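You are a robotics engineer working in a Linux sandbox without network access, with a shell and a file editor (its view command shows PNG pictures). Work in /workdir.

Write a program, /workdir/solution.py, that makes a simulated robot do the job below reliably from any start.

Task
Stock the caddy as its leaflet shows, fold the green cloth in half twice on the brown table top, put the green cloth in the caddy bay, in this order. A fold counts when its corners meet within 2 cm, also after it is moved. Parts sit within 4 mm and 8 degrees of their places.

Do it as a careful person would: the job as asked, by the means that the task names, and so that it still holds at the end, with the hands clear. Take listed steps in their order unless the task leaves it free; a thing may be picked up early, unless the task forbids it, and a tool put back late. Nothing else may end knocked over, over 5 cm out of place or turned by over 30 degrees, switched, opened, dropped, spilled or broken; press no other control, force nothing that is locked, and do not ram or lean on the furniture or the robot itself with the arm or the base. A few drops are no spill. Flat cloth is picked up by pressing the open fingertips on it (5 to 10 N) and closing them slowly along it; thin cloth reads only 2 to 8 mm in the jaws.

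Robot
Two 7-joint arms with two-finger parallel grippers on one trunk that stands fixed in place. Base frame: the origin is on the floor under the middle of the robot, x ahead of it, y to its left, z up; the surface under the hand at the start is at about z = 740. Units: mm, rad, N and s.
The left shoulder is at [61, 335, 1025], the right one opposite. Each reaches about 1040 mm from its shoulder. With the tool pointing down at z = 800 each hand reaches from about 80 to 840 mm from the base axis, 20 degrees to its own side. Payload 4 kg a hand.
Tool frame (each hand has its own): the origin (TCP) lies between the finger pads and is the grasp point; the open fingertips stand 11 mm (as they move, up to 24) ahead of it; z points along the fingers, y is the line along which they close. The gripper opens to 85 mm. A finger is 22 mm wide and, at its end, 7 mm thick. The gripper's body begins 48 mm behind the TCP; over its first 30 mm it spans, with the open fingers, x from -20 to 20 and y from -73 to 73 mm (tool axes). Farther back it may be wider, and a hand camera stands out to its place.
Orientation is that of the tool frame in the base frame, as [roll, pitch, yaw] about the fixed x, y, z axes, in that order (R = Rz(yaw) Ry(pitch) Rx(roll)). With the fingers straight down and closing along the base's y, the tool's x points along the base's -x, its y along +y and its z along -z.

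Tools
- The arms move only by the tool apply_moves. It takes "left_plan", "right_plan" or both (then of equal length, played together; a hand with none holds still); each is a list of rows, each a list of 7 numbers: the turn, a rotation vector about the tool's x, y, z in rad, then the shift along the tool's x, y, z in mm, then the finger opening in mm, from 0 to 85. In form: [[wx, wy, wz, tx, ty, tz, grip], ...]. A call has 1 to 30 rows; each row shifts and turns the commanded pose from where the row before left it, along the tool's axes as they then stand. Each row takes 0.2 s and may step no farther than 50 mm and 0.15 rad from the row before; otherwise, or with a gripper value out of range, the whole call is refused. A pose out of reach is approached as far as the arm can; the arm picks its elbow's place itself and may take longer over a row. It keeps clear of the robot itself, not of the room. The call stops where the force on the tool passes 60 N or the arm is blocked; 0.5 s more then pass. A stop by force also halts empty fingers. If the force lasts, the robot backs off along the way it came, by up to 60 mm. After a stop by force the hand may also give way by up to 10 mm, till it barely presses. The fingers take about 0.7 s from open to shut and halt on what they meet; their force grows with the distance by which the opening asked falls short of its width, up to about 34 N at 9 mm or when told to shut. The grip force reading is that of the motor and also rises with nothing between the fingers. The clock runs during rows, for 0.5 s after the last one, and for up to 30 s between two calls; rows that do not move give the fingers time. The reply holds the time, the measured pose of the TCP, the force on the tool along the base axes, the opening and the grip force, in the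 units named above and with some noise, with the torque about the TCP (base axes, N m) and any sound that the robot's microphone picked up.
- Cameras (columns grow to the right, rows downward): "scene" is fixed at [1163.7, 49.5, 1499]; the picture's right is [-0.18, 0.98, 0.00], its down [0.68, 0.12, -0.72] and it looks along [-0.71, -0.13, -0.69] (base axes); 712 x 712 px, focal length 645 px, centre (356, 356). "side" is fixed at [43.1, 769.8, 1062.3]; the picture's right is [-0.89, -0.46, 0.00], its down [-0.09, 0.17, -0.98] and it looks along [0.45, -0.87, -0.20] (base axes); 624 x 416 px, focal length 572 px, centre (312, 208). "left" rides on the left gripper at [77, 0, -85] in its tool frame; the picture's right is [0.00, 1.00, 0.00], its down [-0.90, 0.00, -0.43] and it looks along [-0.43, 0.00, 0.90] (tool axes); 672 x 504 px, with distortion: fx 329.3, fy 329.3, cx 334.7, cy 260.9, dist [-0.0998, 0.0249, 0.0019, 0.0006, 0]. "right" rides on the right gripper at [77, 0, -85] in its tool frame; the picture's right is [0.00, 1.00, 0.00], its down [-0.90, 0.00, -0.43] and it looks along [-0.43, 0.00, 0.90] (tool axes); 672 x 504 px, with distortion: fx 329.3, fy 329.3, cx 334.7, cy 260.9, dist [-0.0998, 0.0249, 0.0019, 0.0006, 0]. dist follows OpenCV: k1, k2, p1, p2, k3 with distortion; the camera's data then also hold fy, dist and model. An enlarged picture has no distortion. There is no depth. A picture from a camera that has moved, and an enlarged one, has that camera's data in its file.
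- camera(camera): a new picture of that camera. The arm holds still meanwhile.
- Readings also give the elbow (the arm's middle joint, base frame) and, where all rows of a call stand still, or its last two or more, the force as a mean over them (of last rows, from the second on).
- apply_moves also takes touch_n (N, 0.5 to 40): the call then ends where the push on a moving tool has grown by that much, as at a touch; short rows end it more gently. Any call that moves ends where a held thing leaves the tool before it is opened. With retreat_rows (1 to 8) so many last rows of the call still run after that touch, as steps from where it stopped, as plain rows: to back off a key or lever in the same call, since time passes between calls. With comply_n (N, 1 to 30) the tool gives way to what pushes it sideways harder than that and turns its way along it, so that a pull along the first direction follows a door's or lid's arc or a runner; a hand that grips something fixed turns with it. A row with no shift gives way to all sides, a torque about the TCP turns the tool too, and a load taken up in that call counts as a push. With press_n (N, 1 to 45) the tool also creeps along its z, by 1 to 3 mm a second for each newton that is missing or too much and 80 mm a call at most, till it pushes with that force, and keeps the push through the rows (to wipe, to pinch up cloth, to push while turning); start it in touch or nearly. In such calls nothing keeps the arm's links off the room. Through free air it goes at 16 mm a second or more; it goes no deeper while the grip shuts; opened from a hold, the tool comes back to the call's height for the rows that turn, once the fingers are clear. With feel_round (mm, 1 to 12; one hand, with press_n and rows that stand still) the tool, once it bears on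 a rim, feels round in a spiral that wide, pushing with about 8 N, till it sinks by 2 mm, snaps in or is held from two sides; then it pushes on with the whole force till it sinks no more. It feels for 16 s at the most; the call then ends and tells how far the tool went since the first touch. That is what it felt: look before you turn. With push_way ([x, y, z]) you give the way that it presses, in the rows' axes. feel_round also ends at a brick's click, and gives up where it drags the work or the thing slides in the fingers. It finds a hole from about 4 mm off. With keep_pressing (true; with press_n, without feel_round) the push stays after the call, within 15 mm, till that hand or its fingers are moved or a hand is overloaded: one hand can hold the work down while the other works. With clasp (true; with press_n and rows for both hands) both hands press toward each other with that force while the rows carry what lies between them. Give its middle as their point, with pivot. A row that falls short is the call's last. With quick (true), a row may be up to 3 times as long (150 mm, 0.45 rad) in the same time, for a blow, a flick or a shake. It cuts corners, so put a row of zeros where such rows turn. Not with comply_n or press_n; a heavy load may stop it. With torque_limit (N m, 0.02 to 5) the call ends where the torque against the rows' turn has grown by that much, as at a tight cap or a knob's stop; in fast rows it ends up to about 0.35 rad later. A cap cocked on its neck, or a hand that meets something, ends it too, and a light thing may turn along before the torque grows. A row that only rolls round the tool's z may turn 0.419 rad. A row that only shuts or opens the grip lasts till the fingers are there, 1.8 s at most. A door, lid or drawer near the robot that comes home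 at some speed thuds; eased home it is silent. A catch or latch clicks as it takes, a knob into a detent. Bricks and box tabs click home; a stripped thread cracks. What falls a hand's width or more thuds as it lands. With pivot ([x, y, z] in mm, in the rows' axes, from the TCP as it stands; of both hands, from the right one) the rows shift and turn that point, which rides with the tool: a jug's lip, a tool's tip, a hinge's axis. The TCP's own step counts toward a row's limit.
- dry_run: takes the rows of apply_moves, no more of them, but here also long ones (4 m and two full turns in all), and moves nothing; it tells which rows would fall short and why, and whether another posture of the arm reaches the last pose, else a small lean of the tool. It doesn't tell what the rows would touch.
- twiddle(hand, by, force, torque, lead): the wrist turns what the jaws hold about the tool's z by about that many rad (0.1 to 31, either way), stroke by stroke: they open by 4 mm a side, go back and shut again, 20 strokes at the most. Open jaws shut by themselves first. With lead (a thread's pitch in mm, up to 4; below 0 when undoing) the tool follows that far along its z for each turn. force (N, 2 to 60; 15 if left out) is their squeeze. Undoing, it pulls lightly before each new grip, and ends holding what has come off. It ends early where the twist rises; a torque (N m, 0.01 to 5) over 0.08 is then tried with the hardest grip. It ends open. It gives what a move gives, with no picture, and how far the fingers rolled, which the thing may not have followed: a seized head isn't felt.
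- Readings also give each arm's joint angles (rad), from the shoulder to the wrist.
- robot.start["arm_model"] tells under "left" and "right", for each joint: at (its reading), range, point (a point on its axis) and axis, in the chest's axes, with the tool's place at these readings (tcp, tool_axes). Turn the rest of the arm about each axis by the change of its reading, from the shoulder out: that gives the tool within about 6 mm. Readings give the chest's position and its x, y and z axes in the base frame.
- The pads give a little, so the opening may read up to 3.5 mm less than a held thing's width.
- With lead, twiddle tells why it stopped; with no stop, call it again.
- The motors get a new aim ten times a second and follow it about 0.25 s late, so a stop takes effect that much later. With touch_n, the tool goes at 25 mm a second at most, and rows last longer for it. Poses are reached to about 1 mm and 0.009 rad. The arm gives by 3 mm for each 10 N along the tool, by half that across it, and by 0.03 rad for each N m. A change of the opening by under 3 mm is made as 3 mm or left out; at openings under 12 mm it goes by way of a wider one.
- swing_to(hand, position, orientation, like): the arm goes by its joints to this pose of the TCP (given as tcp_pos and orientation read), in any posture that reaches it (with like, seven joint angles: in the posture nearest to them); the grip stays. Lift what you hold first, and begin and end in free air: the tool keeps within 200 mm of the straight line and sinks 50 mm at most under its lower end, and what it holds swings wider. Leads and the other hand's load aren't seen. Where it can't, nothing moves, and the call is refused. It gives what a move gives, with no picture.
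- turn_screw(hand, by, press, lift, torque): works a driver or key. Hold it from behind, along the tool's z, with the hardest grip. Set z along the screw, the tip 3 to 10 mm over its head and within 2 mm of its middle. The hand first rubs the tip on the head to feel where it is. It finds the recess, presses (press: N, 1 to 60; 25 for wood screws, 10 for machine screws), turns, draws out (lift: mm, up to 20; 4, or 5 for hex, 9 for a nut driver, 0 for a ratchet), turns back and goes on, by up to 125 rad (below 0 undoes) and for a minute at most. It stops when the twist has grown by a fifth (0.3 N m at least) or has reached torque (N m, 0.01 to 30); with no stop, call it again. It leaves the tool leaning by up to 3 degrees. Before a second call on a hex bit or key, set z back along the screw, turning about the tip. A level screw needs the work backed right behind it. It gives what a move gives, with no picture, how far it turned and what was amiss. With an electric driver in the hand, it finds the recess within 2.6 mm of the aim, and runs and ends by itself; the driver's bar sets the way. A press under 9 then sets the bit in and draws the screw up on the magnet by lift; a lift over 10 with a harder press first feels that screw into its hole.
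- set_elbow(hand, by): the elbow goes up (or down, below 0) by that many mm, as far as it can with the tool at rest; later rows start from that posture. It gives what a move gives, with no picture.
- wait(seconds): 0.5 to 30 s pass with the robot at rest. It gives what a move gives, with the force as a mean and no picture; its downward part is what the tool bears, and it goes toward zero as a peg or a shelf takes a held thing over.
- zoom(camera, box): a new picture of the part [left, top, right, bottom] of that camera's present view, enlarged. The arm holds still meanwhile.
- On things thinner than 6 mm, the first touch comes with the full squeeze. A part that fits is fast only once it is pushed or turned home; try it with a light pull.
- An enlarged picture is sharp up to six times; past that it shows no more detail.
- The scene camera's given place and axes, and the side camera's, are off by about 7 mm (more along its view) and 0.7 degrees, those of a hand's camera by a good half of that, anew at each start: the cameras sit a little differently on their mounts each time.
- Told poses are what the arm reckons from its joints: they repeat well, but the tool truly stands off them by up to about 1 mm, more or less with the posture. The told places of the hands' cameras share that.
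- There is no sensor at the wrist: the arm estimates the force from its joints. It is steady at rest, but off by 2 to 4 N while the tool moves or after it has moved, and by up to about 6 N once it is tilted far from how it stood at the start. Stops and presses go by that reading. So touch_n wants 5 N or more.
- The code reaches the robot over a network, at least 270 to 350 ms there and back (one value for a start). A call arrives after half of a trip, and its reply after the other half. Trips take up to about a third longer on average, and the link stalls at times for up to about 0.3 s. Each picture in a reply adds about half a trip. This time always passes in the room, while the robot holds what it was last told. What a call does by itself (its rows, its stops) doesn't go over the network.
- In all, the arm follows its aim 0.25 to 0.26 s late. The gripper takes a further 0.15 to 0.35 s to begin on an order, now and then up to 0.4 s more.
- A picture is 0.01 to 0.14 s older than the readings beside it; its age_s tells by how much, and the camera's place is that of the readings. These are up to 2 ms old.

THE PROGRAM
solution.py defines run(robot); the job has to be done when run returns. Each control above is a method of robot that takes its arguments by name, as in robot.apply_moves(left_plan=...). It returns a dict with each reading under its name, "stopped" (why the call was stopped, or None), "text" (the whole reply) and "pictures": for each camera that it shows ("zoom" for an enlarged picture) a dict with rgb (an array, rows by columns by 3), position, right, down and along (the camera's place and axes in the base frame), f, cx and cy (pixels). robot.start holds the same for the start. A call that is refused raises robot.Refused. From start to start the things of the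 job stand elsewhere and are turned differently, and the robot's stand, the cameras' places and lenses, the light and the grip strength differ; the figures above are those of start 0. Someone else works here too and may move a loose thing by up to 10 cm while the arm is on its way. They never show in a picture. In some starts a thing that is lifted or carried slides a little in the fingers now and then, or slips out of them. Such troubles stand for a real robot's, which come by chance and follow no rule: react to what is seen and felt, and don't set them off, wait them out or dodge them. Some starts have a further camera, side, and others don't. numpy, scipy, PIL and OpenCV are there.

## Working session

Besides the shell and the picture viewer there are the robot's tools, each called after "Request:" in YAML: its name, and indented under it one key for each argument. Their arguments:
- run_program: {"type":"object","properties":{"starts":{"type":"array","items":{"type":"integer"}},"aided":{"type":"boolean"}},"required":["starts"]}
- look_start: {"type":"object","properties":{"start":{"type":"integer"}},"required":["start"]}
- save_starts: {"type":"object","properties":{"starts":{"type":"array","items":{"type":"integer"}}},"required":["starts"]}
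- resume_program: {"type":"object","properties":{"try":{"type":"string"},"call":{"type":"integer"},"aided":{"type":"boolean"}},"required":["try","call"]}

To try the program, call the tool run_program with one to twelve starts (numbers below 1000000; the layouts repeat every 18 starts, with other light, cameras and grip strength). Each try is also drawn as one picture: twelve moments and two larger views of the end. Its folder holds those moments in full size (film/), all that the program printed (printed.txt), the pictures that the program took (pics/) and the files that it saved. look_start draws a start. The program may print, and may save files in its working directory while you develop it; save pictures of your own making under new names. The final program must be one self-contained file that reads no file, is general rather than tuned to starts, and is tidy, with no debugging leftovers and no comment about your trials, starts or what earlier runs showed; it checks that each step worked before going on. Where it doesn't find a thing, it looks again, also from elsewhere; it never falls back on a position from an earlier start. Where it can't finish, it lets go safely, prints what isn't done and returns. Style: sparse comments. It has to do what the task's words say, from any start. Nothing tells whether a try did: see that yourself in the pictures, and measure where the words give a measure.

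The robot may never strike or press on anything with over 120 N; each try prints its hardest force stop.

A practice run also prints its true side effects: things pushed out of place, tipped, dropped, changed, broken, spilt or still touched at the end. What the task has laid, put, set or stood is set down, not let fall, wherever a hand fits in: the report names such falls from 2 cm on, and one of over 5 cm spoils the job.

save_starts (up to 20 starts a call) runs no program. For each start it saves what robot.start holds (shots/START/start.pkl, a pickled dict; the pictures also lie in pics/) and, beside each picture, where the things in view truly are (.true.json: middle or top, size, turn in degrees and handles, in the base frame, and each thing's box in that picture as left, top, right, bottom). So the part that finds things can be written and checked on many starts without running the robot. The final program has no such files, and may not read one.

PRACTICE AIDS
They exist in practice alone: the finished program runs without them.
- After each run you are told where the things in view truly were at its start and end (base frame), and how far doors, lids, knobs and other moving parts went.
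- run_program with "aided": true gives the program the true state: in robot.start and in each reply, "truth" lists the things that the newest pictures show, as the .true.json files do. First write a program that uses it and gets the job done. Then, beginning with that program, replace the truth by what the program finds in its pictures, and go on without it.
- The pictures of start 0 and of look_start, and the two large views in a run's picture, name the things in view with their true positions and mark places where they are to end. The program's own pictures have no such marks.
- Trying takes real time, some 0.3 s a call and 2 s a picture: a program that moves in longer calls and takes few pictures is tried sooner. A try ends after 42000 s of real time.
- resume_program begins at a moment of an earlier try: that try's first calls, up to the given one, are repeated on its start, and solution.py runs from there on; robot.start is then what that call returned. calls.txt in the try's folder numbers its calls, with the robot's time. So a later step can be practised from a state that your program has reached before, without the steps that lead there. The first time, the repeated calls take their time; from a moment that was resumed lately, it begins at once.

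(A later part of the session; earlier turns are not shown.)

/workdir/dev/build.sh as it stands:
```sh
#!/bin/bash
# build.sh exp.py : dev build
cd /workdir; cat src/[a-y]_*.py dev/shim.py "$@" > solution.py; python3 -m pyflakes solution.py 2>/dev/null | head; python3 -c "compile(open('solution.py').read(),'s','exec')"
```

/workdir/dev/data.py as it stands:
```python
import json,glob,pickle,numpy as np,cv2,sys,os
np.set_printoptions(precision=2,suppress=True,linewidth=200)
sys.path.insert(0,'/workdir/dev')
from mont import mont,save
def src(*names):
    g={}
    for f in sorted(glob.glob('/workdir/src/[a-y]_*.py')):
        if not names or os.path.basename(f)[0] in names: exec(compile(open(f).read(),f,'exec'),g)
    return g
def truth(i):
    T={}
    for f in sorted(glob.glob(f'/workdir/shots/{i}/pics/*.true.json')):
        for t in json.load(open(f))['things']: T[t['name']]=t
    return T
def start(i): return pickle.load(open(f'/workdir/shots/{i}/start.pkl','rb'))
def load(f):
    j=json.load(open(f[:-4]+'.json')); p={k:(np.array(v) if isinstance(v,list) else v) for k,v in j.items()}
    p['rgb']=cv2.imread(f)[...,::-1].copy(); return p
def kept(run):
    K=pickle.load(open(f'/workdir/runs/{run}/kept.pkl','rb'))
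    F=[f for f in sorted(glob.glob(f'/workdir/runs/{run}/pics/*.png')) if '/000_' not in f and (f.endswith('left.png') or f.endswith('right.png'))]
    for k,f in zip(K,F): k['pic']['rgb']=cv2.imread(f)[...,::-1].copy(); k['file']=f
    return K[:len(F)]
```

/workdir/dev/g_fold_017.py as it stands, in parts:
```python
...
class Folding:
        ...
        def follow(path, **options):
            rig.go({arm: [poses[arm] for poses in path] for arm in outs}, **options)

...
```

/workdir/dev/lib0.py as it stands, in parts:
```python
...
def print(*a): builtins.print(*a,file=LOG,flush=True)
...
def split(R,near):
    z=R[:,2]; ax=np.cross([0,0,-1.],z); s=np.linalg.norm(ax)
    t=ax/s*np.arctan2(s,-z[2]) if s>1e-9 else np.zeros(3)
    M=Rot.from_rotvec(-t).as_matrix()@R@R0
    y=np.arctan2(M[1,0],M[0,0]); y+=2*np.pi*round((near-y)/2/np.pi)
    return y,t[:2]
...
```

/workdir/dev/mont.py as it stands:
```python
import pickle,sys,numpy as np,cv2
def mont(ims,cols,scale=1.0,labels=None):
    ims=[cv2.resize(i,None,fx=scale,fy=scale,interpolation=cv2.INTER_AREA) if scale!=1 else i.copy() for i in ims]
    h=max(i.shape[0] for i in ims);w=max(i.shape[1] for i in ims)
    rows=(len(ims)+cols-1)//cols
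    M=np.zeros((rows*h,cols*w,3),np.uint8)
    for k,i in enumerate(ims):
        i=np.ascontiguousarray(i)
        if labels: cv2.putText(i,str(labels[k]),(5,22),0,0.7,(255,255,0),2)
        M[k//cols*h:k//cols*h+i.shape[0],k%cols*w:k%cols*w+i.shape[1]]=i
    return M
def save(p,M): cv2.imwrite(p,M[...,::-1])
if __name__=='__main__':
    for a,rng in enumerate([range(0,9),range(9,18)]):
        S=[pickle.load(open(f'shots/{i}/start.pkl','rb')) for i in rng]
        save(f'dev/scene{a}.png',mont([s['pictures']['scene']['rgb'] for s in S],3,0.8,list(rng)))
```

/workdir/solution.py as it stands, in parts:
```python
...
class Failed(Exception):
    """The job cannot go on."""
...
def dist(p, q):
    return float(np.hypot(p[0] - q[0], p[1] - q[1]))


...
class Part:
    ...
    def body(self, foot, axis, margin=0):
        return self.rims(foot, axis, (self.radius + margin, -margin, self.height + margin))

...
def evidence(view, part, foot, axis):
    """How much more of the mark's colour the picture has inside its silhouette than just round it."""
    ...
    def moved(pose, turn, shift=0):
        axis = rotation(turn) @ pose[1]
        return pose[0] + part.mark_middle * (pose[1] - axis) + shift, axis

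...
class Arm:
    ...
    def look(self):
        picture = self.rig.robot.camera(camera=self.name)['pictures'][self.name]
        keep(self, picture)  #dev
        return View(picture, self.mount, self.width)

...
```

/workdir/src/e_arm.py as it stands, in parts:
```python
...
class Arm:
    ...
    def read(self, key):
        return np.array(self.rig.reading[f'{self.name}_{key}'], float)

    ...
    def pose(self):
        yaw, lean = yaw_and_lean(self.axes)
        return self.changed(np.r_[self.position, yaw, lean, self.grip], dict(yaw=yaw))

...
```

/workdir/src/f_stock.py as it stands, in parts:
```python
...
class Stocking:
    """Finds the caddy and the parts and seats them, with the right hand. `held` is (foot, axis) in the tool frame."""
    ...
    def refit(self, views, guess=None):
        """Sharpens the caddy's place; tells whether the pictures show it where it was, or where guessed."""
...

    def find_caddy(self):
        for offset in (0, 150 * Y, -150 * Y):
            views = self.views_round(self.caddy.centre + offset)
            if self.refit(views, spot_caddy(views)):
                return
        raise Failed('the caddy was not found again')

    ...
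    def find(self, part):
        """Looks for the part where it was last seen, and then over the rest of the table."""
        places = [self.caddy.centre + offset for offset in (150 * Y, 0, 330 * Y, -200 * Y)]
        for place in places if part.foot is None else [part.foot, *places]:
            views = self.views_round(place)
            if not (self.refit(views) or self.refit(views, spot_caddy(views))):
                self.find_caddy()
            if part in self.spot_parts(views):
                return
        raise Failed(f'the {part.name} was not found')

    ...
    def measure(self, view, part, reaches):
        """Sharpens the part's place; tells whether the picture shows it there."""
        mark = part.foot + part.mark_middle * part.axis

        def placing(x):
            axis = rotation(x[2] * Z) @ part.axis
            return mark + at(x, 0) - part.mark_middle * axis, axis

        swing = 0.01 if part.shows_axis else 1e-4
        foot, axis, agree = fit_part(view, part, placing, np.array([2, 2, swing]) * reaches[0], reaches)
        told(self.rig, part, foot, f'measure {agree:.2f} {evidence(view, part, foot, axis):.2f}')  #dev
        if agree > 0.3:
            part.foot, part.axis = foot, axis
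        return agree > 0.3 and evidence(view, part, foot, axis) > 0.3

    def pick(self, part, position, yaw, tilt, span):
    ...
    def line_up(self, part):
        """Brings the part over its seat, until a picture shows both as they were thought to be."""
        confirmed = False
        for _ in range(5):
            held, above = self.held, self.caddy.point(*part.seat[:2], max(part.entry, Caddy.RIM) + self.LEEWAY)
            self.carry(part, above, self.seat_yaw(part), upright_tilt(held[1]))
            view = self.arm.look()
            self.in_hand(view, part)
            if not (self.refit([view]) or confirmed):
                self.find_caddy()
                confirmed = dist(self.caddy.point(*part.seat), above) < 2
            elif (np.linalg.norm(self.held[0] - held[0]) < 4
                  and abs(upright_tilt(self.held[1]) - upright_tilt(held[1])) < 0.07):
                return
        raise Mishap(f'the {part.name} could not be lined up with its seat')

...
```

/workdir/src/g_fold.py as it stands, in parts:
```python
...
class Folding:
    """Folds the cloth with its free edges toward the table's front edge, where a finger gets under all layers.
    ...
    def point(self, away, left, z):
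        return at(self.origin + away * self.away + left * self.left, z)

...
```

```bash
cd /workdir; cat src/g_fold.py
```

```text
# ---------------------------------------------------------------- folding

def edgewise(turn, pitch, skew, roll=0):
    """Axes of a hand that points along `turn` and down by `pitch`, with one finger over the other."""
    return (rotation(turn * Z) @ rotation(pitch * Y) @ rotation(-roll * X) @ rotation(skew * Z)
            @ rotation(-np.pi / 2 * Y) @ attitude(-np.pi / 2))


class Folding:
    """Folds the cloth with its free edges toward the table's front edge, where a finger gets under all layers.

    `away` and `left` are the table's axes; `origin` lies on the front edge, in line with the caddy's left side."""
    SLANT, INSET = 0.17, 50

    def __init__(self, rig, stocking):
        self.rig, self.stocking = rig, stocking
        self.origin, self.away, self.left, self.turn = None, X, Y, 0.0
        self.place, self.two_layers = None, None

    def point(self, away, left, z):
        return at(self.origin + away * self.away + left * self.left, z)

    def own(self, points):
        return (points - self.origin) @ rotation(self.turn * Z)

    def note_edge(self, point, normal):
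        self.away, self.left, self.turn = normal, np.cross(Z, normal), angle_of(normal)
        corners = [self.stocking.caddy.point(*np.multiply(Caddy.HALF, s), 0) for s in product((-1, 1), repeat=2)]
        self.origin = at(point, 0) + self.left * max((corner - point) @ self.left for corner in corners)

    def find(self, height):
        """Brings the left camera over the cloth and gives its picture."""
        arm = self.rig.left
        places = [at((600, y), TABLE) for y in (150, 400, -100)]
        if self.place is None:
            self.place = spot_cloth(self.rig.fixed_views())
        if arm.grip < 85:
            arm.go(dict(grip=85))
        for _ in range(6):
            place = places[0] if self.place is None else self.place
            view = arm.look_at(place, self.turn + np.pi, height)
            self.place = spot_cloth([view])
            if self.place is None:
                places.append(places.pop(0))
            elif dist(self.place, place) < 45:
                return view
        raise Failed('the cloth was not found')

    def survey(self):
        """Pictures of the flat cloth from three sides set the left camera's mount. Gives a Sheet and the corners."""
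        arm, view = self.rig.left, self.find(470)
        sheet = Sheet(view, self.place)
        views = [arm.look_at(sheet.centre, sheet.turn() + k * np.pi / 2, 470) for k in (1, 3)]
        corners = calibrate_on_cloth([sheet] + [Sheet(v, self.place) for v in views], arm.mount)
        if corners is not None and AIDED(self.rig): note('cloth', (corners - true_corners(self.rig))[:, :2].ravel(), arm.mount * [1, 1, 1, 57, 57, 57])  #dev
        edge = front_edge([view, *views], self.place)
        if corners is None or edge is None:
            raise Mishap("the flat cloth and the table's edge could not be measured")
        self.note_edge(*edge)
        return Sheet(view, self.place), corners

    def measure(self, layers):
        """The folded cloth's outline and corners, once it is seen to have the size that so many layers make."""
        for height in (320, 360, 420):
            sheet = Sheet(self.find(height), self.place, TABLE + 4)
            corners = sheet.corners(self.turn)
            note('seen', layers, sheet.area, self.own(corners)[:, :2].ravel())  #dev
            if np.isfinite(corners).all() and 0.85 < sheet.area * layers / CLOTH.prod() < 1.25:
                return sheet, corners
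        raise Failed(f'the cloth does not lie in {layers} even layers')

    def retried(self, step, tries=4):
        """Runs a step that takes hold of the cloth; after a mishap it lets go and begins it again."""
        for left_over in reversed(range(tries)):
            try:
                return step(left_over)
            except Mishap as mishap:
                note('MISHAP', mishap); self.rig.fixed_views()  #dev
                if not left_over:
                    raise
                self.rig.withdraw()

    def pinch(self, arms, opening, force, still=None):
        """Presses the open fingertips on the cloth and closes them along it; the finger toward `still` stays put."""
        self.rig.play({arm: [[0] * 6 + [opening]] * 3 for arm in arms}, press_n=force)
        widths = [*np.linspace(opening, 12, int((opening - 12) / 6) + 2), 0]
        plans = {}
        for arm in arms:
            side = 0 if still is None else np.sign(arm.axes[:, 1] @ still)
            plans[arm] = [[0, 0, 0, 0, side * (a - b) / 2, tip_reach(a) - tip_reach(b) - 0.01, b]
                          for a, b in zip(widths, widths[1:])] + [[0] * 7] * 3
        self.rig.play(plans, press_n=force)
        for a in arms: note('pinch', a.name, a.position, 'F', a.read('contact_force'), 'w', a.width, a.read('finger_force'))  #dev
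        self.rig.play({arm: [[0, 0, 0, 0, 0, -force, 0]] for arm in arms})

    def check_held(self, arms):
        if min(arm.width for arm in arms) < 1.2:
            raise Mishap('the cloth is not in the jaws')

    def slide(self, start, turn, end, end_turn, layers):
        """Presses the left hand's open fingertips on the cloth and slides it over the table."""
        arm = self.rig.left
        arm.fly(at(start, 830), turn + np.pi, grip=85)
        arm.go(dict(tip=at(start, 760)), dict(tip=at(start, TABLE + layers + 0.5)), step=20)
        self.rig.play({arm: [[0] * 6 + [85]] * 3}, press_n=5)
        note('  slide', end - start, 'z', arm.position[2], arm.read('contact_force'))  #dev
        arm.go(dict(to=at(end, arm.position[2]), yaw=end_turn + np.pi), step=6, turn=0.03, rest=2, press_n=5)
        note('  slid', arm.position - end, arm.read('contact_force'))  #dev
        self.rig.play({arm: [[0, 0, 0, 0, 0, -8, 85]]})
        arm.go(dict(by=60 * Z), step=20)

    def bring_near(self):
        """Draws the flat cloth toward the robot if it lies far out, which also pulls out rucks. Gives the survey."""
        sheet, corners = self.survey()
        spot = (2 * corners[0] + corners[3]) / 3 + 35 * self.away
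        room = self.own(spot)[0] - 60
        if room < 25 or self.rig.right.reaches(at(corners[:2].mean(0) + 40 * self.left, 800), -np.pi / 2):
            return sheet, corners
        self.slide(spot, self.turn, spot - room * self.away, self.turn, 1)
        gaps(self.rig, 'drawn')  #dev
        self.place = self.place - room * self.away
        return self.survey()

    def take_middle(self, _):
        """Both hands pinch the middle line. Gives their poses for laying it down, and where the strip will lie."""
        rig, left, right = self.rig, self.rig.left, self.rig.right
        sheet, corners = self.bring_near()
        across, sides = unit(corners[2:].mean(0) - corners[:2].mean(0)), {left: 1, right: -1}
        middle = corners.mean(0)
        grips = {arm: sheet.edge(middle, s * across) - 32 * s * across for arm, s in sides.items()}
        crease, half = self.point(137, 250 - 137 * self.SLANT, 0), dist(*grips.values()) / 2
        turn = self.turn - self.SLANT
        inward, along = heading(turn), heading(turn + np.pi / 2)
        out = next((out for out in np.arange(0, 0.6, 0.1)
                    if right.reaches(at(grips[right], 800), -np.pi / 2, -out * across)
                    and right.reaches(at(crease - half * along, 800), -np.pi / 2, 0.25 * inward - out * along)), 0.6)
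        outs = {left: 0, right: out}
        note('plan', out, crease)  #dev
        for arm in sides:
            lean = -outs[arm] * across
            arm.fly(arm.pulled_in(at(grips[arm], 860) + 100 * lean, lean), angle_of(-across), lean, grip=40)
        if not all(sheet.unmoved(arm.look(), grips[arm], 170) for arm in sides):
            raise Mishap('the cloth is not where it was')
        rig.go({arm: [dict(tip=at(grips[arm], z + 11 * outs[arm])) for z in (770, 745)] for arm in sides})
        self.pinch(sides, 40, 7)
        self.check_held(sides)
        rig.go({arm: [dict(by=28 * Z)] for arm in sides}, step=25)
        self.check_held(sides)
        path = ((215, 900), (215, 890), (170, 868), (135, 852), (66, 793), (0, 744))
        return {arm: [dict(tip=at(crease - short * inward + s * (half - 11 * outs[arm]) * along, z),
                           yaw=turn - np.pi / 2, lean=0.25 * inward - outs[arm] * along) for short, z in path]
                for arm, s in sides.items()}, crease - 76 * inward

    def first_fold(self):
        """Lifts the middle line till the halves hang together, and lays them down, drawing away from the robot."""
        rig = self.rig
        rig.right.park()
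        paths, self.place = self.retried(self.take_middle)
        rig.go(paths, step=20)
        rig.go({arm: [dict(grip=25)] for arm in paths})
        inward = heading(self.turn - self.SLANT)
        rig.go({arm: [dict(by=35 * Z + 12 * inward), dict(by=60 * Z - 25 * inward)] for arm in paths}, step=35)
        gaps(rig, 'fold1')  #dev
        rig.right.park()
        self.measure(2)

    def bring_out(self, layers, inset, slant, least, most):
        """Slides the folded cloth till its near edge stands out over the table's by `least` to `most`.

        This is measured `inset` from its left end (below 0: from its right). Gives the outline, corners and point."""
        for _ in range(6):
            sheet, corners = self.measure(layers)
            askew = wrap(sheet.turn() - self.turn + slant, np.pi / 2)
            turn = self.turn - slant + askew
            inward, along = heading(turn), heading(turn + np.pi / 2)
            point = sheet.edge(corners[3 if inset > 0 else 0] + 40 * inward - inset * along, -inward)
            overhang = -self.own(point)[0]
            note('  overhang', round(overhang, 1), round(askew, 2))  #dev
            if least < overhang < most and abs(askew) < 0.13:
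                return sheet, corners, point
            lever = max(46, overhang + 20) * inward - np.sign(inset) * 41 * along
            shift = (overhang - (least + most) / 2) * self.away
            self.slide(point + lever, turn, point + shift + rotation(-askew * Z) @ lever, turn - askew, layers)
            gaps(self.rig, 'pushed')  #dev
            self.place = self.place + shift
        raise Failed("the cloth could not be slid over the table's edge")

    def clamp(self, sheet, point, turn, skew):
        """The right hand scoops up the edge that stands out here and shuts on it. Gives the fingertips' place."""
        arm, side = self.rig.right, self.own(point)[1]
        axes = edgewise(turn, 0.45, skew)
        tip = self.point(-1.5 - 11 * abs(axes[:, 0] @ self.away), side, 745.5)

        def lower_finger(back, z, pitch, grip):
            up = rotation(turn * Z) @ rotation(pitch * Y) @ Z
            return dict(tip=at(tip - back * self.away, z) + grip / 2 * up, axes=edgewise(turn, pitch, skew), grip=grip)

        arm.fly(arm.pulled_in(at(tip - 30 * self.away, CRUISE + 30)), turn - np.pi / 2, grip=85)
        if not sheet.unmoved(arm.look(), point, 110):
            raise Mishap('the cloth is not where it was')
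        arm.go(lower_finger(50, 765, 0.85, 85), lower_finger(43, 704, 0.58, 85))
        arm.go(lower_finger(8, 704, 0.45, 85), step=12)
        arm.look()  #dev
        # The finger keeps off the table's lip until it has risen past it.
        arm.go(lower_finger(7, 714, 0.45, 85), lower_finger(3, 720, 0.45, 85),
               *[lower_finger(2, 743 - 0.45 * max(grip - 30, 0), 0.45, grip) for grip in range(78, 11, -6)],
               dict(tip=tip, grip=0), rest=5)
        note('  jaws', arm.width, arm.read('finger_force'), arm.read('contact_force'), arm.position + 24 * arm.axes[:, 2] - tip, AIDED(self.rig) and self.own(true_corners(self.rig))[:, :2].ravel(), self.own(tip))  #dev
        gaps(self.rig, 'clamped'); arm.look()  #dev
        self.check_held([arm])
        return tip

    def take_end(self, _):
        """The right hand clamps the strip's two right corners, the left pinches that end. Gives their way across."""
        left, right, inset = self.rig.left, self.rig.right, 41
        sheet, corners, point = self.bring_out(2, -24, self.SLANT, 12, 38)
        across, middle = unit(corners[3] - corners[0]), (corners[0] + corners[3]) / 2
        inward = np.cross(across, Z)
        turn, skew = angle_of(inward), -0.42 if corners[3][1] < 230 else -0.55
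        crease = sheet.edge(corners[0] + 60 * across + 20 * inward, inward)
        held = sheet.edge(crease - 20 * inward + 100 * across, -across) + inset * across
        start = held - (inset + 21) / 2 * across
        left.fly(at(start + 40 * inward + 240 * across, 930), turn + np.pi, grip=inset + 21)
        tip = self.clamp(sheet, point, turn, skew)
        self.two_layers = min(right.width, 2.8)
        left.go(dict(to=at(start, 830)), dict(tip=at(start, 749), lean=-0.04 * across))
        self.pinch([left], inset + 21, 10, across)
        left.look()  #dev
        self.check_held([left, right])
        self.place = corners[3] + 76 * inward - 91 * across
        paths = {left: [], right: []}
        arc = ((0.05, 27, -0.05, 0.25), (0.225, 82, 0, 0.9), (0.425, 118, 0, 1.5), (0.575, 118, 0.24, 2),
               (0.8, 75, 0.48, 2.6), (0.96, 27, 0.6, 3), (1, 14, 0.6, np.pi))
        for share, z, lean, roll in arc:
            # The top layers settle a little toward the robot, and the pinched end a little short.
            shifts = [share * ((2 * (middle - p) @ across + extra) * across + 5 * inward)
                      for p, extra in ((held, 15), (tip, -5))]
            paths[left].append(dict(tip=at(held + shifts[0], 743 + z), lean=lean * across))
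            paths[right].append(dict(tip=at(tip + shifts[1], 745 + 1.12 * z),
                                     axes=edgewise(turn, 0.45 + 0.2 * np.sin(roll), skew, roll)))
        return paths, turn

    def second_fold(self):
        """Turns the strip's right end over onto its left end."""
        rig, left, right = self.rig, self.rig.left, self.rig.right
        paths, turn = self.retried(self.take_end)
        across = heading(turn + np.pi / 2)
        rig.go(paths, step=20)
        gaps(rig, 'down')  #dev
        left.go(dict(grip=20))
        left.go(dict(by=35 * across + 15 * Z), dict(by=10 * across + 100 * Z), step=15)
        right.go(dict(grip=16, by=2 * Z), rest=2)
        right.go(dict(by=-38 * right.axes[:, 2]), step=10)
        gaps(rig, 'fold2'); right.look()  #dev
        up = self.point(-10, 70 - self.origin[1], 880)
        right.go(dict(by=60 * Z),
                 *[dict(tip=up, axes=edgewise(turn, 1.35 - 0.17 * k, 0, 0.7 * k)) for k in (3, 2, 1, 0)])
        right.park()
        self.measure(4)

    def take_pile(self, left_over):
        """The right hand clamps all four layers near the corners. Gives the fingertips' place and the hand's skew."""
        arm, more = self.rig.right, 3 * (3 - left_over)
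        sheet, _, point = self.bring_out(4, self.INSET, 0, 21 + more, 31 + more)
        self.rig.left.park()
        skew = np.arcsin(max(point[1] - 170, self.stocking.caddy.bay[0] - self.INSET - 570, 0) / 334)
        tip = self.clamp(sheet, point, self.turn, skew)
        if left_over and not 1.3 < arm.width - self.two_layers < 5:
            raise Mishap('the four layers are not flat in the jaws')
        return tip, skew

    def stow(self):
        """Lets the pile hang from its free edges, turns it along the bay, and draws it in over the right wall."""
        arm, length, high = self.rig.right, 127, 252 - 0.75 * self.INSET
        rig = self.rig  #dev
        tip, skew = self.retried(self.take_pile)
        side = self.own(tip)[1]
        flap(rig, 'clamp')  #dev

        def hold(tip, tilt, turn):
            return dict(tip=tip, axes=edgewise(turn, np.pi / 2 - tilt, skew))

        def over_bay(left, z, tilt, share):
            caddy = self.stocking.caddy
            along = wrap(caddy.pose[2], np.pi)
            return hold(caddy.bay + rotation(along * Z) @ [share * (81 - self.INSET), left, z], tilt, along - np.pi / 2)

        arm.go(*[hold(self.point(0.9 * length * (1 - np.cos(a)), side, 746 + (length + 5) * np.sin(a)),
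                      min(1.65 - a, 1.1), self.turn) for a in np.linspace(0.2, 1.5, 6)], step=20)
        start, entry = self.point(0.85 * length, side, Caddy.FLOOR + high), over_bay(170, high, 0.1, 0.3)
        arm.go(hold(start + 0.1 * (entry['tip'] - start), 0.1, self.turn), step=20, rest=3)
        gaps(rig, 'hung'); flap(rig, 'hung')  #dev
        arm.go(entry, step=25, turn=0.1, rest=3)
        arm.go(over_bay(-122, high, 0.1, 0.3), step=25, rest=3)
        self.check_held([arm])
        view = arm.look()
        if not self.stocking.refit([view]):
            self.stocking.refit([view], spot_caddy([view]))
        gaps(rig, 'over'); flap(rig, 'over'); peek(rig, self.stocking.caddy.bay + 100 * Z, 190)  #dev
        path = ((-122, high, 0.1, 0.3), (-122, 160, 0.1, 0.3), (-90, 125, 0.25, 0.5), (-50, 95, 0.45, 0.7),
                (0, 63, 0.55, 0.9), (45, 32, 0.55, 1), (length - 88, 14, 0.55, 1))
        arm.go(*[over_bay(*p) for p in path], step=15)
        gaps(rig, 'laid'); flap(rig, 'laid'); note('  force', arm.read('contact_force')); peek(rig, self.stocking.caddy.bay + 100 * Z, 190)  #dev
        arm.go(dict(grip=22), rest=2)
        arm.go(dict(by=-35 * arm.axes[:, 2]), dict(by=10 * Y + 70 * Z), step=12)
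        gaps(rig, 'bay')  #dev
        arm.go(dict(grip=85))
        self.check_stowed()

    def check_stowed(self):
        caddy = self.stocking.caddy
        sheet = Sheet(self.rig.right.look_at(caddy.bay, np.pi, 320), caddy.bay, Caddy.FLOOR + 8)
        own = caddy.own(sheet.points) - caddy.own(caddy.bay)
        inside = (abs(own[:, :2]) < np.add([(Caddy.BAY[1] - Caddy.BAY[0]) / 2, Caddy.BAY[2]], 5)).all(1).mean()
        note('inbay', sheet.area, round(inside, 3), own.min(0), own.max(0))  #dev
        if inside < 0.95 or not 0.7 < 4 * sheet.area / CLOTH.prod() < 1.25:
            raise Failed('the cloth does not lie neatly in the bay')
```

```bash
cd /workdir; cat > dev/t51.py <<'E'
import re
from data import *
g=src(); g['note']=lambda *a:None
View,Caddy,spot_caddy,fit_caddy=[g[k] for k in 'View Caddy spot_caddy fit_caddy'.split()]
for i in range(18):
    try: s=start(i)
    except Exception as e: print(i,e); continue
    T=truth(i)['blue caddy']
    vs=[View(p) for n,p in s['pictures'].items() if n not in ('left','right')]
    c=spot_caddy(vs); c1=spot_caddy(vs[:1])
    print(i,len(vs),c and (c.pose[:2]-T['centre'][:2],round(np.degrees(c.pose[2]))), c1 and (c1.pose[:2]-T['centre'][:2],round(np.degrees(c1.pose[2]))),T.get('turn'))
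for run in '012_start32 013_start39 014_start54 016_start93 017_start112 020_start128 020_start131 022_start167 022_start178 023_start193 038_start337'.split():
    L=open(f'/workdir/runs/{run}/log.txt').read().split('\n')
    try: K=kept(run)
    except Exception as e: print(run,e); continue
    for a,b in zip(L,L[1:]):
        if a.startswith('   held') and 'caddy None' in b:
            n=int(re.search(r'pic (\d+)',a).group(1)); k=K[n]
            v=View(k['pic'],k['mount'],k['width']); T=K[min(n+3,len(K)-1)]['truth'].get('blue caddy')
            c=spot_caddy([v]); f=c and fit_caddy(c,[v],(14,8,4,3))
            print(run,a.split()[1],n,'truth',T and (T['centre'],T.get('turn')),'spot',c and c.pose,'fit',f and f.pose)
E
cd dev; python3 t51.py
```

```text
0 2 (array([10.,  2.]), 0) (array([10.,  2.]), 0) None
1 2 (array([27.,  4.]), 3) (array([27.,  4.]), 3) None
2 2 (array([9., 0.]), 175) (array([  9., -12.]), 175) None
3 2 (array([-6.,  6.]), 189) (array([-6.,  6.]), 186) None
4 2 (array([ -1., -10.]), 3) (array([7., 2.]), 358) None
5 2 (array([ -2., -25.]), 358) (array([  6., -25.]), 358) None
6 2 (array([11., -4.]), 7) (array([11., -4.]), 7) None
7 2 (array([-182., -522.]), 265) (array([-182., -522.]), 265) None
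8 2 (array([ 8., 23.]), 358) (array([ 8., 23.]), 358) None
9 2 (array([-4., -9.]), 358) (array([-4., -9.]), 358) None
10 2 (array([  51., -224.]), 272) (array([-13.,   4.]), 3) None
11 2 (array([-30., -17.]), 3) (array([-30., -17.]), 3) None
12 2 (array([  1., -19.]), 358) (array([  1., -19.]), 358) None
13 2 (array([-4., 12.]), 358) (array([-4., 12.]), 354) None
14 2 (array([ 0., -9.]), 3) (array([ 0., -5.]), 0) None
15 2 (array([-11.,   7.]), 179) (array([-179., -365.]), 272) None
16 2 (array([-24.,   4.]), 358) (array([-24.,   4.]), 358) None
17 2 (array([119., 217.]), 76) (array([-181., -355.]), 268) None
012_start32 stain 16 truth ([668.0, -266.0, 773.0], None) spot None fit None
013_start39 roller 11 truth ([586.0, -272.0, 773.0], None) spot None fit None
013_start39 roller 15 truth ([586.0, -272.0, 773.0], None) spot None fit None
013_start39 roller 19 truth ([586.0, -272.0, 773.0], None) spot None fit None
013_start39 roller 23 truth ([586.0, -272.0, 773.0], None) spot None fit None
014_start54 stain 12 truth ([570.0, -308.0, 773.0], None) spot None fit None
016_start93 roller 11 truth ([586.0, -272.0, 773.0], None) spot None fit None
017_start112 filler 9 truth ([513.0, -364.0, 773.0], None) spot None fit None
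020_start128 stain 16 truth ([559.0, -353.0, 773.0], None) spot None fit None
020_start131 stain 26 truth ([606.0, -229.0, 773.0], None) spot None fit None
022_start167 filler 6 truth ([603.0, -264.0, 773.0], None) spot None fit None
022_start167 roller 55 truth ([581.0, -266.0, 773.0], None) spot [ 588.   -266.      0.12] fit [ 580.87 -265.95    0.11]
022_start178 filler 6 truth ([568.0, -298.0, 773.0], None) spot None fit None
022_start178 stain 20 truth ([561.0, -304.0, 773.0], None) spot None fit None
023_start193 stain 48 truth ([549.0, -384.0, 773.0], None) spot [ 552.   -382.      6.06] fit [ 547.72 -383.45    6.07]
038_start337 filler 6 truth ([531.0, -385.0, 773.0], None) spot [ 540.   -386.      6.18] fit [ 530.55 -385.66    6.24]
```

```bash
cd /workdir; python3 - <<'E'
import re
p='src/f_stock.py'; s=open(p).read()
s=s.replace('''    def find_caddy(self):
        for offset''','''    def follow(self, views):
        """As refit, but also takes up a caddy that was moved."""
        return self.refit(views) or self.refit(views, spot_caddy(views))

    def find_caddy(self):
        for offset''')
s=s.replace("if not (self.refit(views) or self.refit(views, spot_caddy(views))):","if not self.follow(views):")
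s=s.replace('''        return agree > 0.3 and evidence(view, part, foot, axis) > 0.3
''','''        # A lying part may hide most of its mark behind its body.
        return agree > 0.3 and evidence(view, part, foot, axis) > (0.3 if part.standing else 0.1)
''')
s=s.replace('''            if not (self.refit([view]) or confirmed):
                self.find_caddy()
                confirmed = dist(self.caddy.point(*part.seat), above) < 2
            elif (np.linalg.norm(self.held[0] - held[0]) < 4
''','''            if not (self.follow([view]) or confirmed):
                self.find_caddy()
                confirmed = dist(self.caddy.point(*part.seat), above) < 2
            elif (dist(self.caddy.point(*part.seat), above) < 6 and np.linalg.norm(self.held[0] - held[0]) < 4
''')
open(p,'w').write(s)
p='src/g_fold.py'; s=open(p).read()
s=s.replace('''        view = arm.look()
        if not self.stocking.refit([view]):
            self.stocking.refit([view], spot_caddy([view]))
''','''        self.stocking.follow([arm.look()])
''')
s=s.replace("SLANT, INSET = 0.17, 50","SLANT, INSET = 0.17, 40")
open(p,'w').write(s)
E
cat > dev/x14.py <<'E'
_follow = Stocking.follow
Stocking.follow = lambda self, views: self.refit(views) if len(views) == 1 else _follow(self, views)
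def _stop(self): raise Failed('practice ends')
Folding.first_fold = _stop
E
cat > dev/x15.py <<'E'
def _stop(self): raise Failed('practice ends')
Folding.first_fold = _stop
E
dev/build.sh dev/x14.py; grep -n "follow" solution.py
```

```text
862:    def follow(self, views):
886:            if not self.follow(views):
1085:            if not (self.follow([view]) or confirmed):
1472:        self.stocking.follow([arm.look()])
1552:_follow = Stocking.follow
1553:Stocking.follow = lambda self, views: self.refit(views) if len(views) == 1 else _follow(self, views)
```

Request:
run_program:
  starts: [337]
  aided: true

```text
start 337: the program ran to its end; ended at 403 s after 164 calls; force stops 0; side effects: none; picture: runs/039_start337/film.png
truly, at the start (base frame, mm): blue caddy middle [600.0, -366.0, 773.0], turned -93.0 degrees; filler tub middle [566.0, -213.0, 761.0], turned -97.0 degrees; roller sleeve middle [642.0, -174.0, 778.0], turned 138.0 degrees; stain bottle middle [476.0, -198.0, 773.0], turned 135.0 degrees; green cloth middle [586.0, 109.0, 741.0], its own corners [[454.0, -101.0, 741.0], [756.0, -57.0, 741.0], [711.0, 305.0, 741.0], [409.0, 261.0, 741.0]], 100% lying open; brown table top top [730.0, 175.0, 740.0], turned -90.0 degrees; caddy bay top [635.0, -368.0, 746.0], turned -93.0 degrees; white mailer right inner wall middle [540.0, 337.0, 741.0], turned to 0.0 degrees (shut 90.0, open 0.0)
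truly, at the end (base frame, mm): blue caddy middle [600.0, -366.0, 773.0], turned -93.0 degrees; filler tub middle [472.0, -299.0, 775.0], turned -175.0 degrees; roller sleeve middle [642.0, -174.0, 778.0], turned 138.0 degrees; stain bottle middle [476.0, -198.0, 773.0], turned 135.0 degrees; green cloth middle [586.0, 109.0, 741.0], its own corners [[454.0, -101.0, 741.0], [756.0, -57.0, 741.0], [711.0, 305.0, 741.0], [409.0, 261.0, 741.0]], 100% lying open; brown table top top [730.0, 175.0, 740.0], turned -90.0 degrees; caddy bay top [635.0, -368.0, 746.0], turned -93.0 degrees; white mailer front wall middle [454.0, 520.0, 741.0], turned to 0.0 degrees (shut 90.0, open 0.0); white mailer right front ear middle [455.0, 410.0, 741.0], turned to -0.0 degrees (shut 90.0, open 0.0); white mailer middle [540.0, 520.0, 741.0], turned -90.0 degrees; white mailer left front ear middle [455.0, 630.0, 741.0], turned to -0.0 degrees (shut 90.0, open 0.0); white mailer right outer wall middle [540.0, 402.0, 741.0], turned to -0.0 degrees (shut 90.0, open 0.0); white mailer right wall top middle [540.0, 369.0, 741.0], turned to 0.0 degrees (shut 90.0, open 0.0); white mailer right inner wall middle [540.0, 337.0, 741.0], turned to 0.0 degrees (shut 90.0, open 0.0); white mailer left outer wall middle [540.0, 638.0, 741.0], turned to -0.0 degrees (shut 90.0, open 0.0); white mailer back wall middle [626.0, 520.0, 741.0], turned to -0.0 degrees (shut 90.0, open 0.0)
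truly, parts that move: white mailer right inner wall turns from 90 (shut) to 0 (open) degrees: 0 at the start, 0 to 0 on the way, 0 at the end; white mailer front wall turns from 90 (shut) to 0 (open) degrees: 0 at the start, 0 to 0 on the way, 0 at the end; white mailer right front ear turns from 90 (shut) to 0 (open) degrees: -0 at the start, -0 to -0 on the way, -0 at the end; white mailer left front ear turns from 90 (shut) to 0 (open) degrees: -0 at the start, -0 to -0 on the way, -0 at the end; white mailer right outer wall turns from 90 (shut) to 0 (open) degrees: -0 at the start, -0 to -0 on the way, -0 at the end; white mailer right wall top turns from 90 (shut) to 0 (open) degrees: 0 at the start, 0 to 0 on the way, 0 at the end; white mailer left outer wall turns from 90 (shut) to 0 (open) degrees: -0 at the start, -0 to -0 on the way, -0 at the end; white mailer back wall turns from 90 (shut) to 0 (open) degrees: -0 at the start, -0 to -0 on the way, -0 at the end
Stopped, because the filler tub could not be seated. Not done: seat the filler tub, seat the roller sleeve, seat the stain bottle, fold the cloth once, fold it again, lay it in the bay.
```

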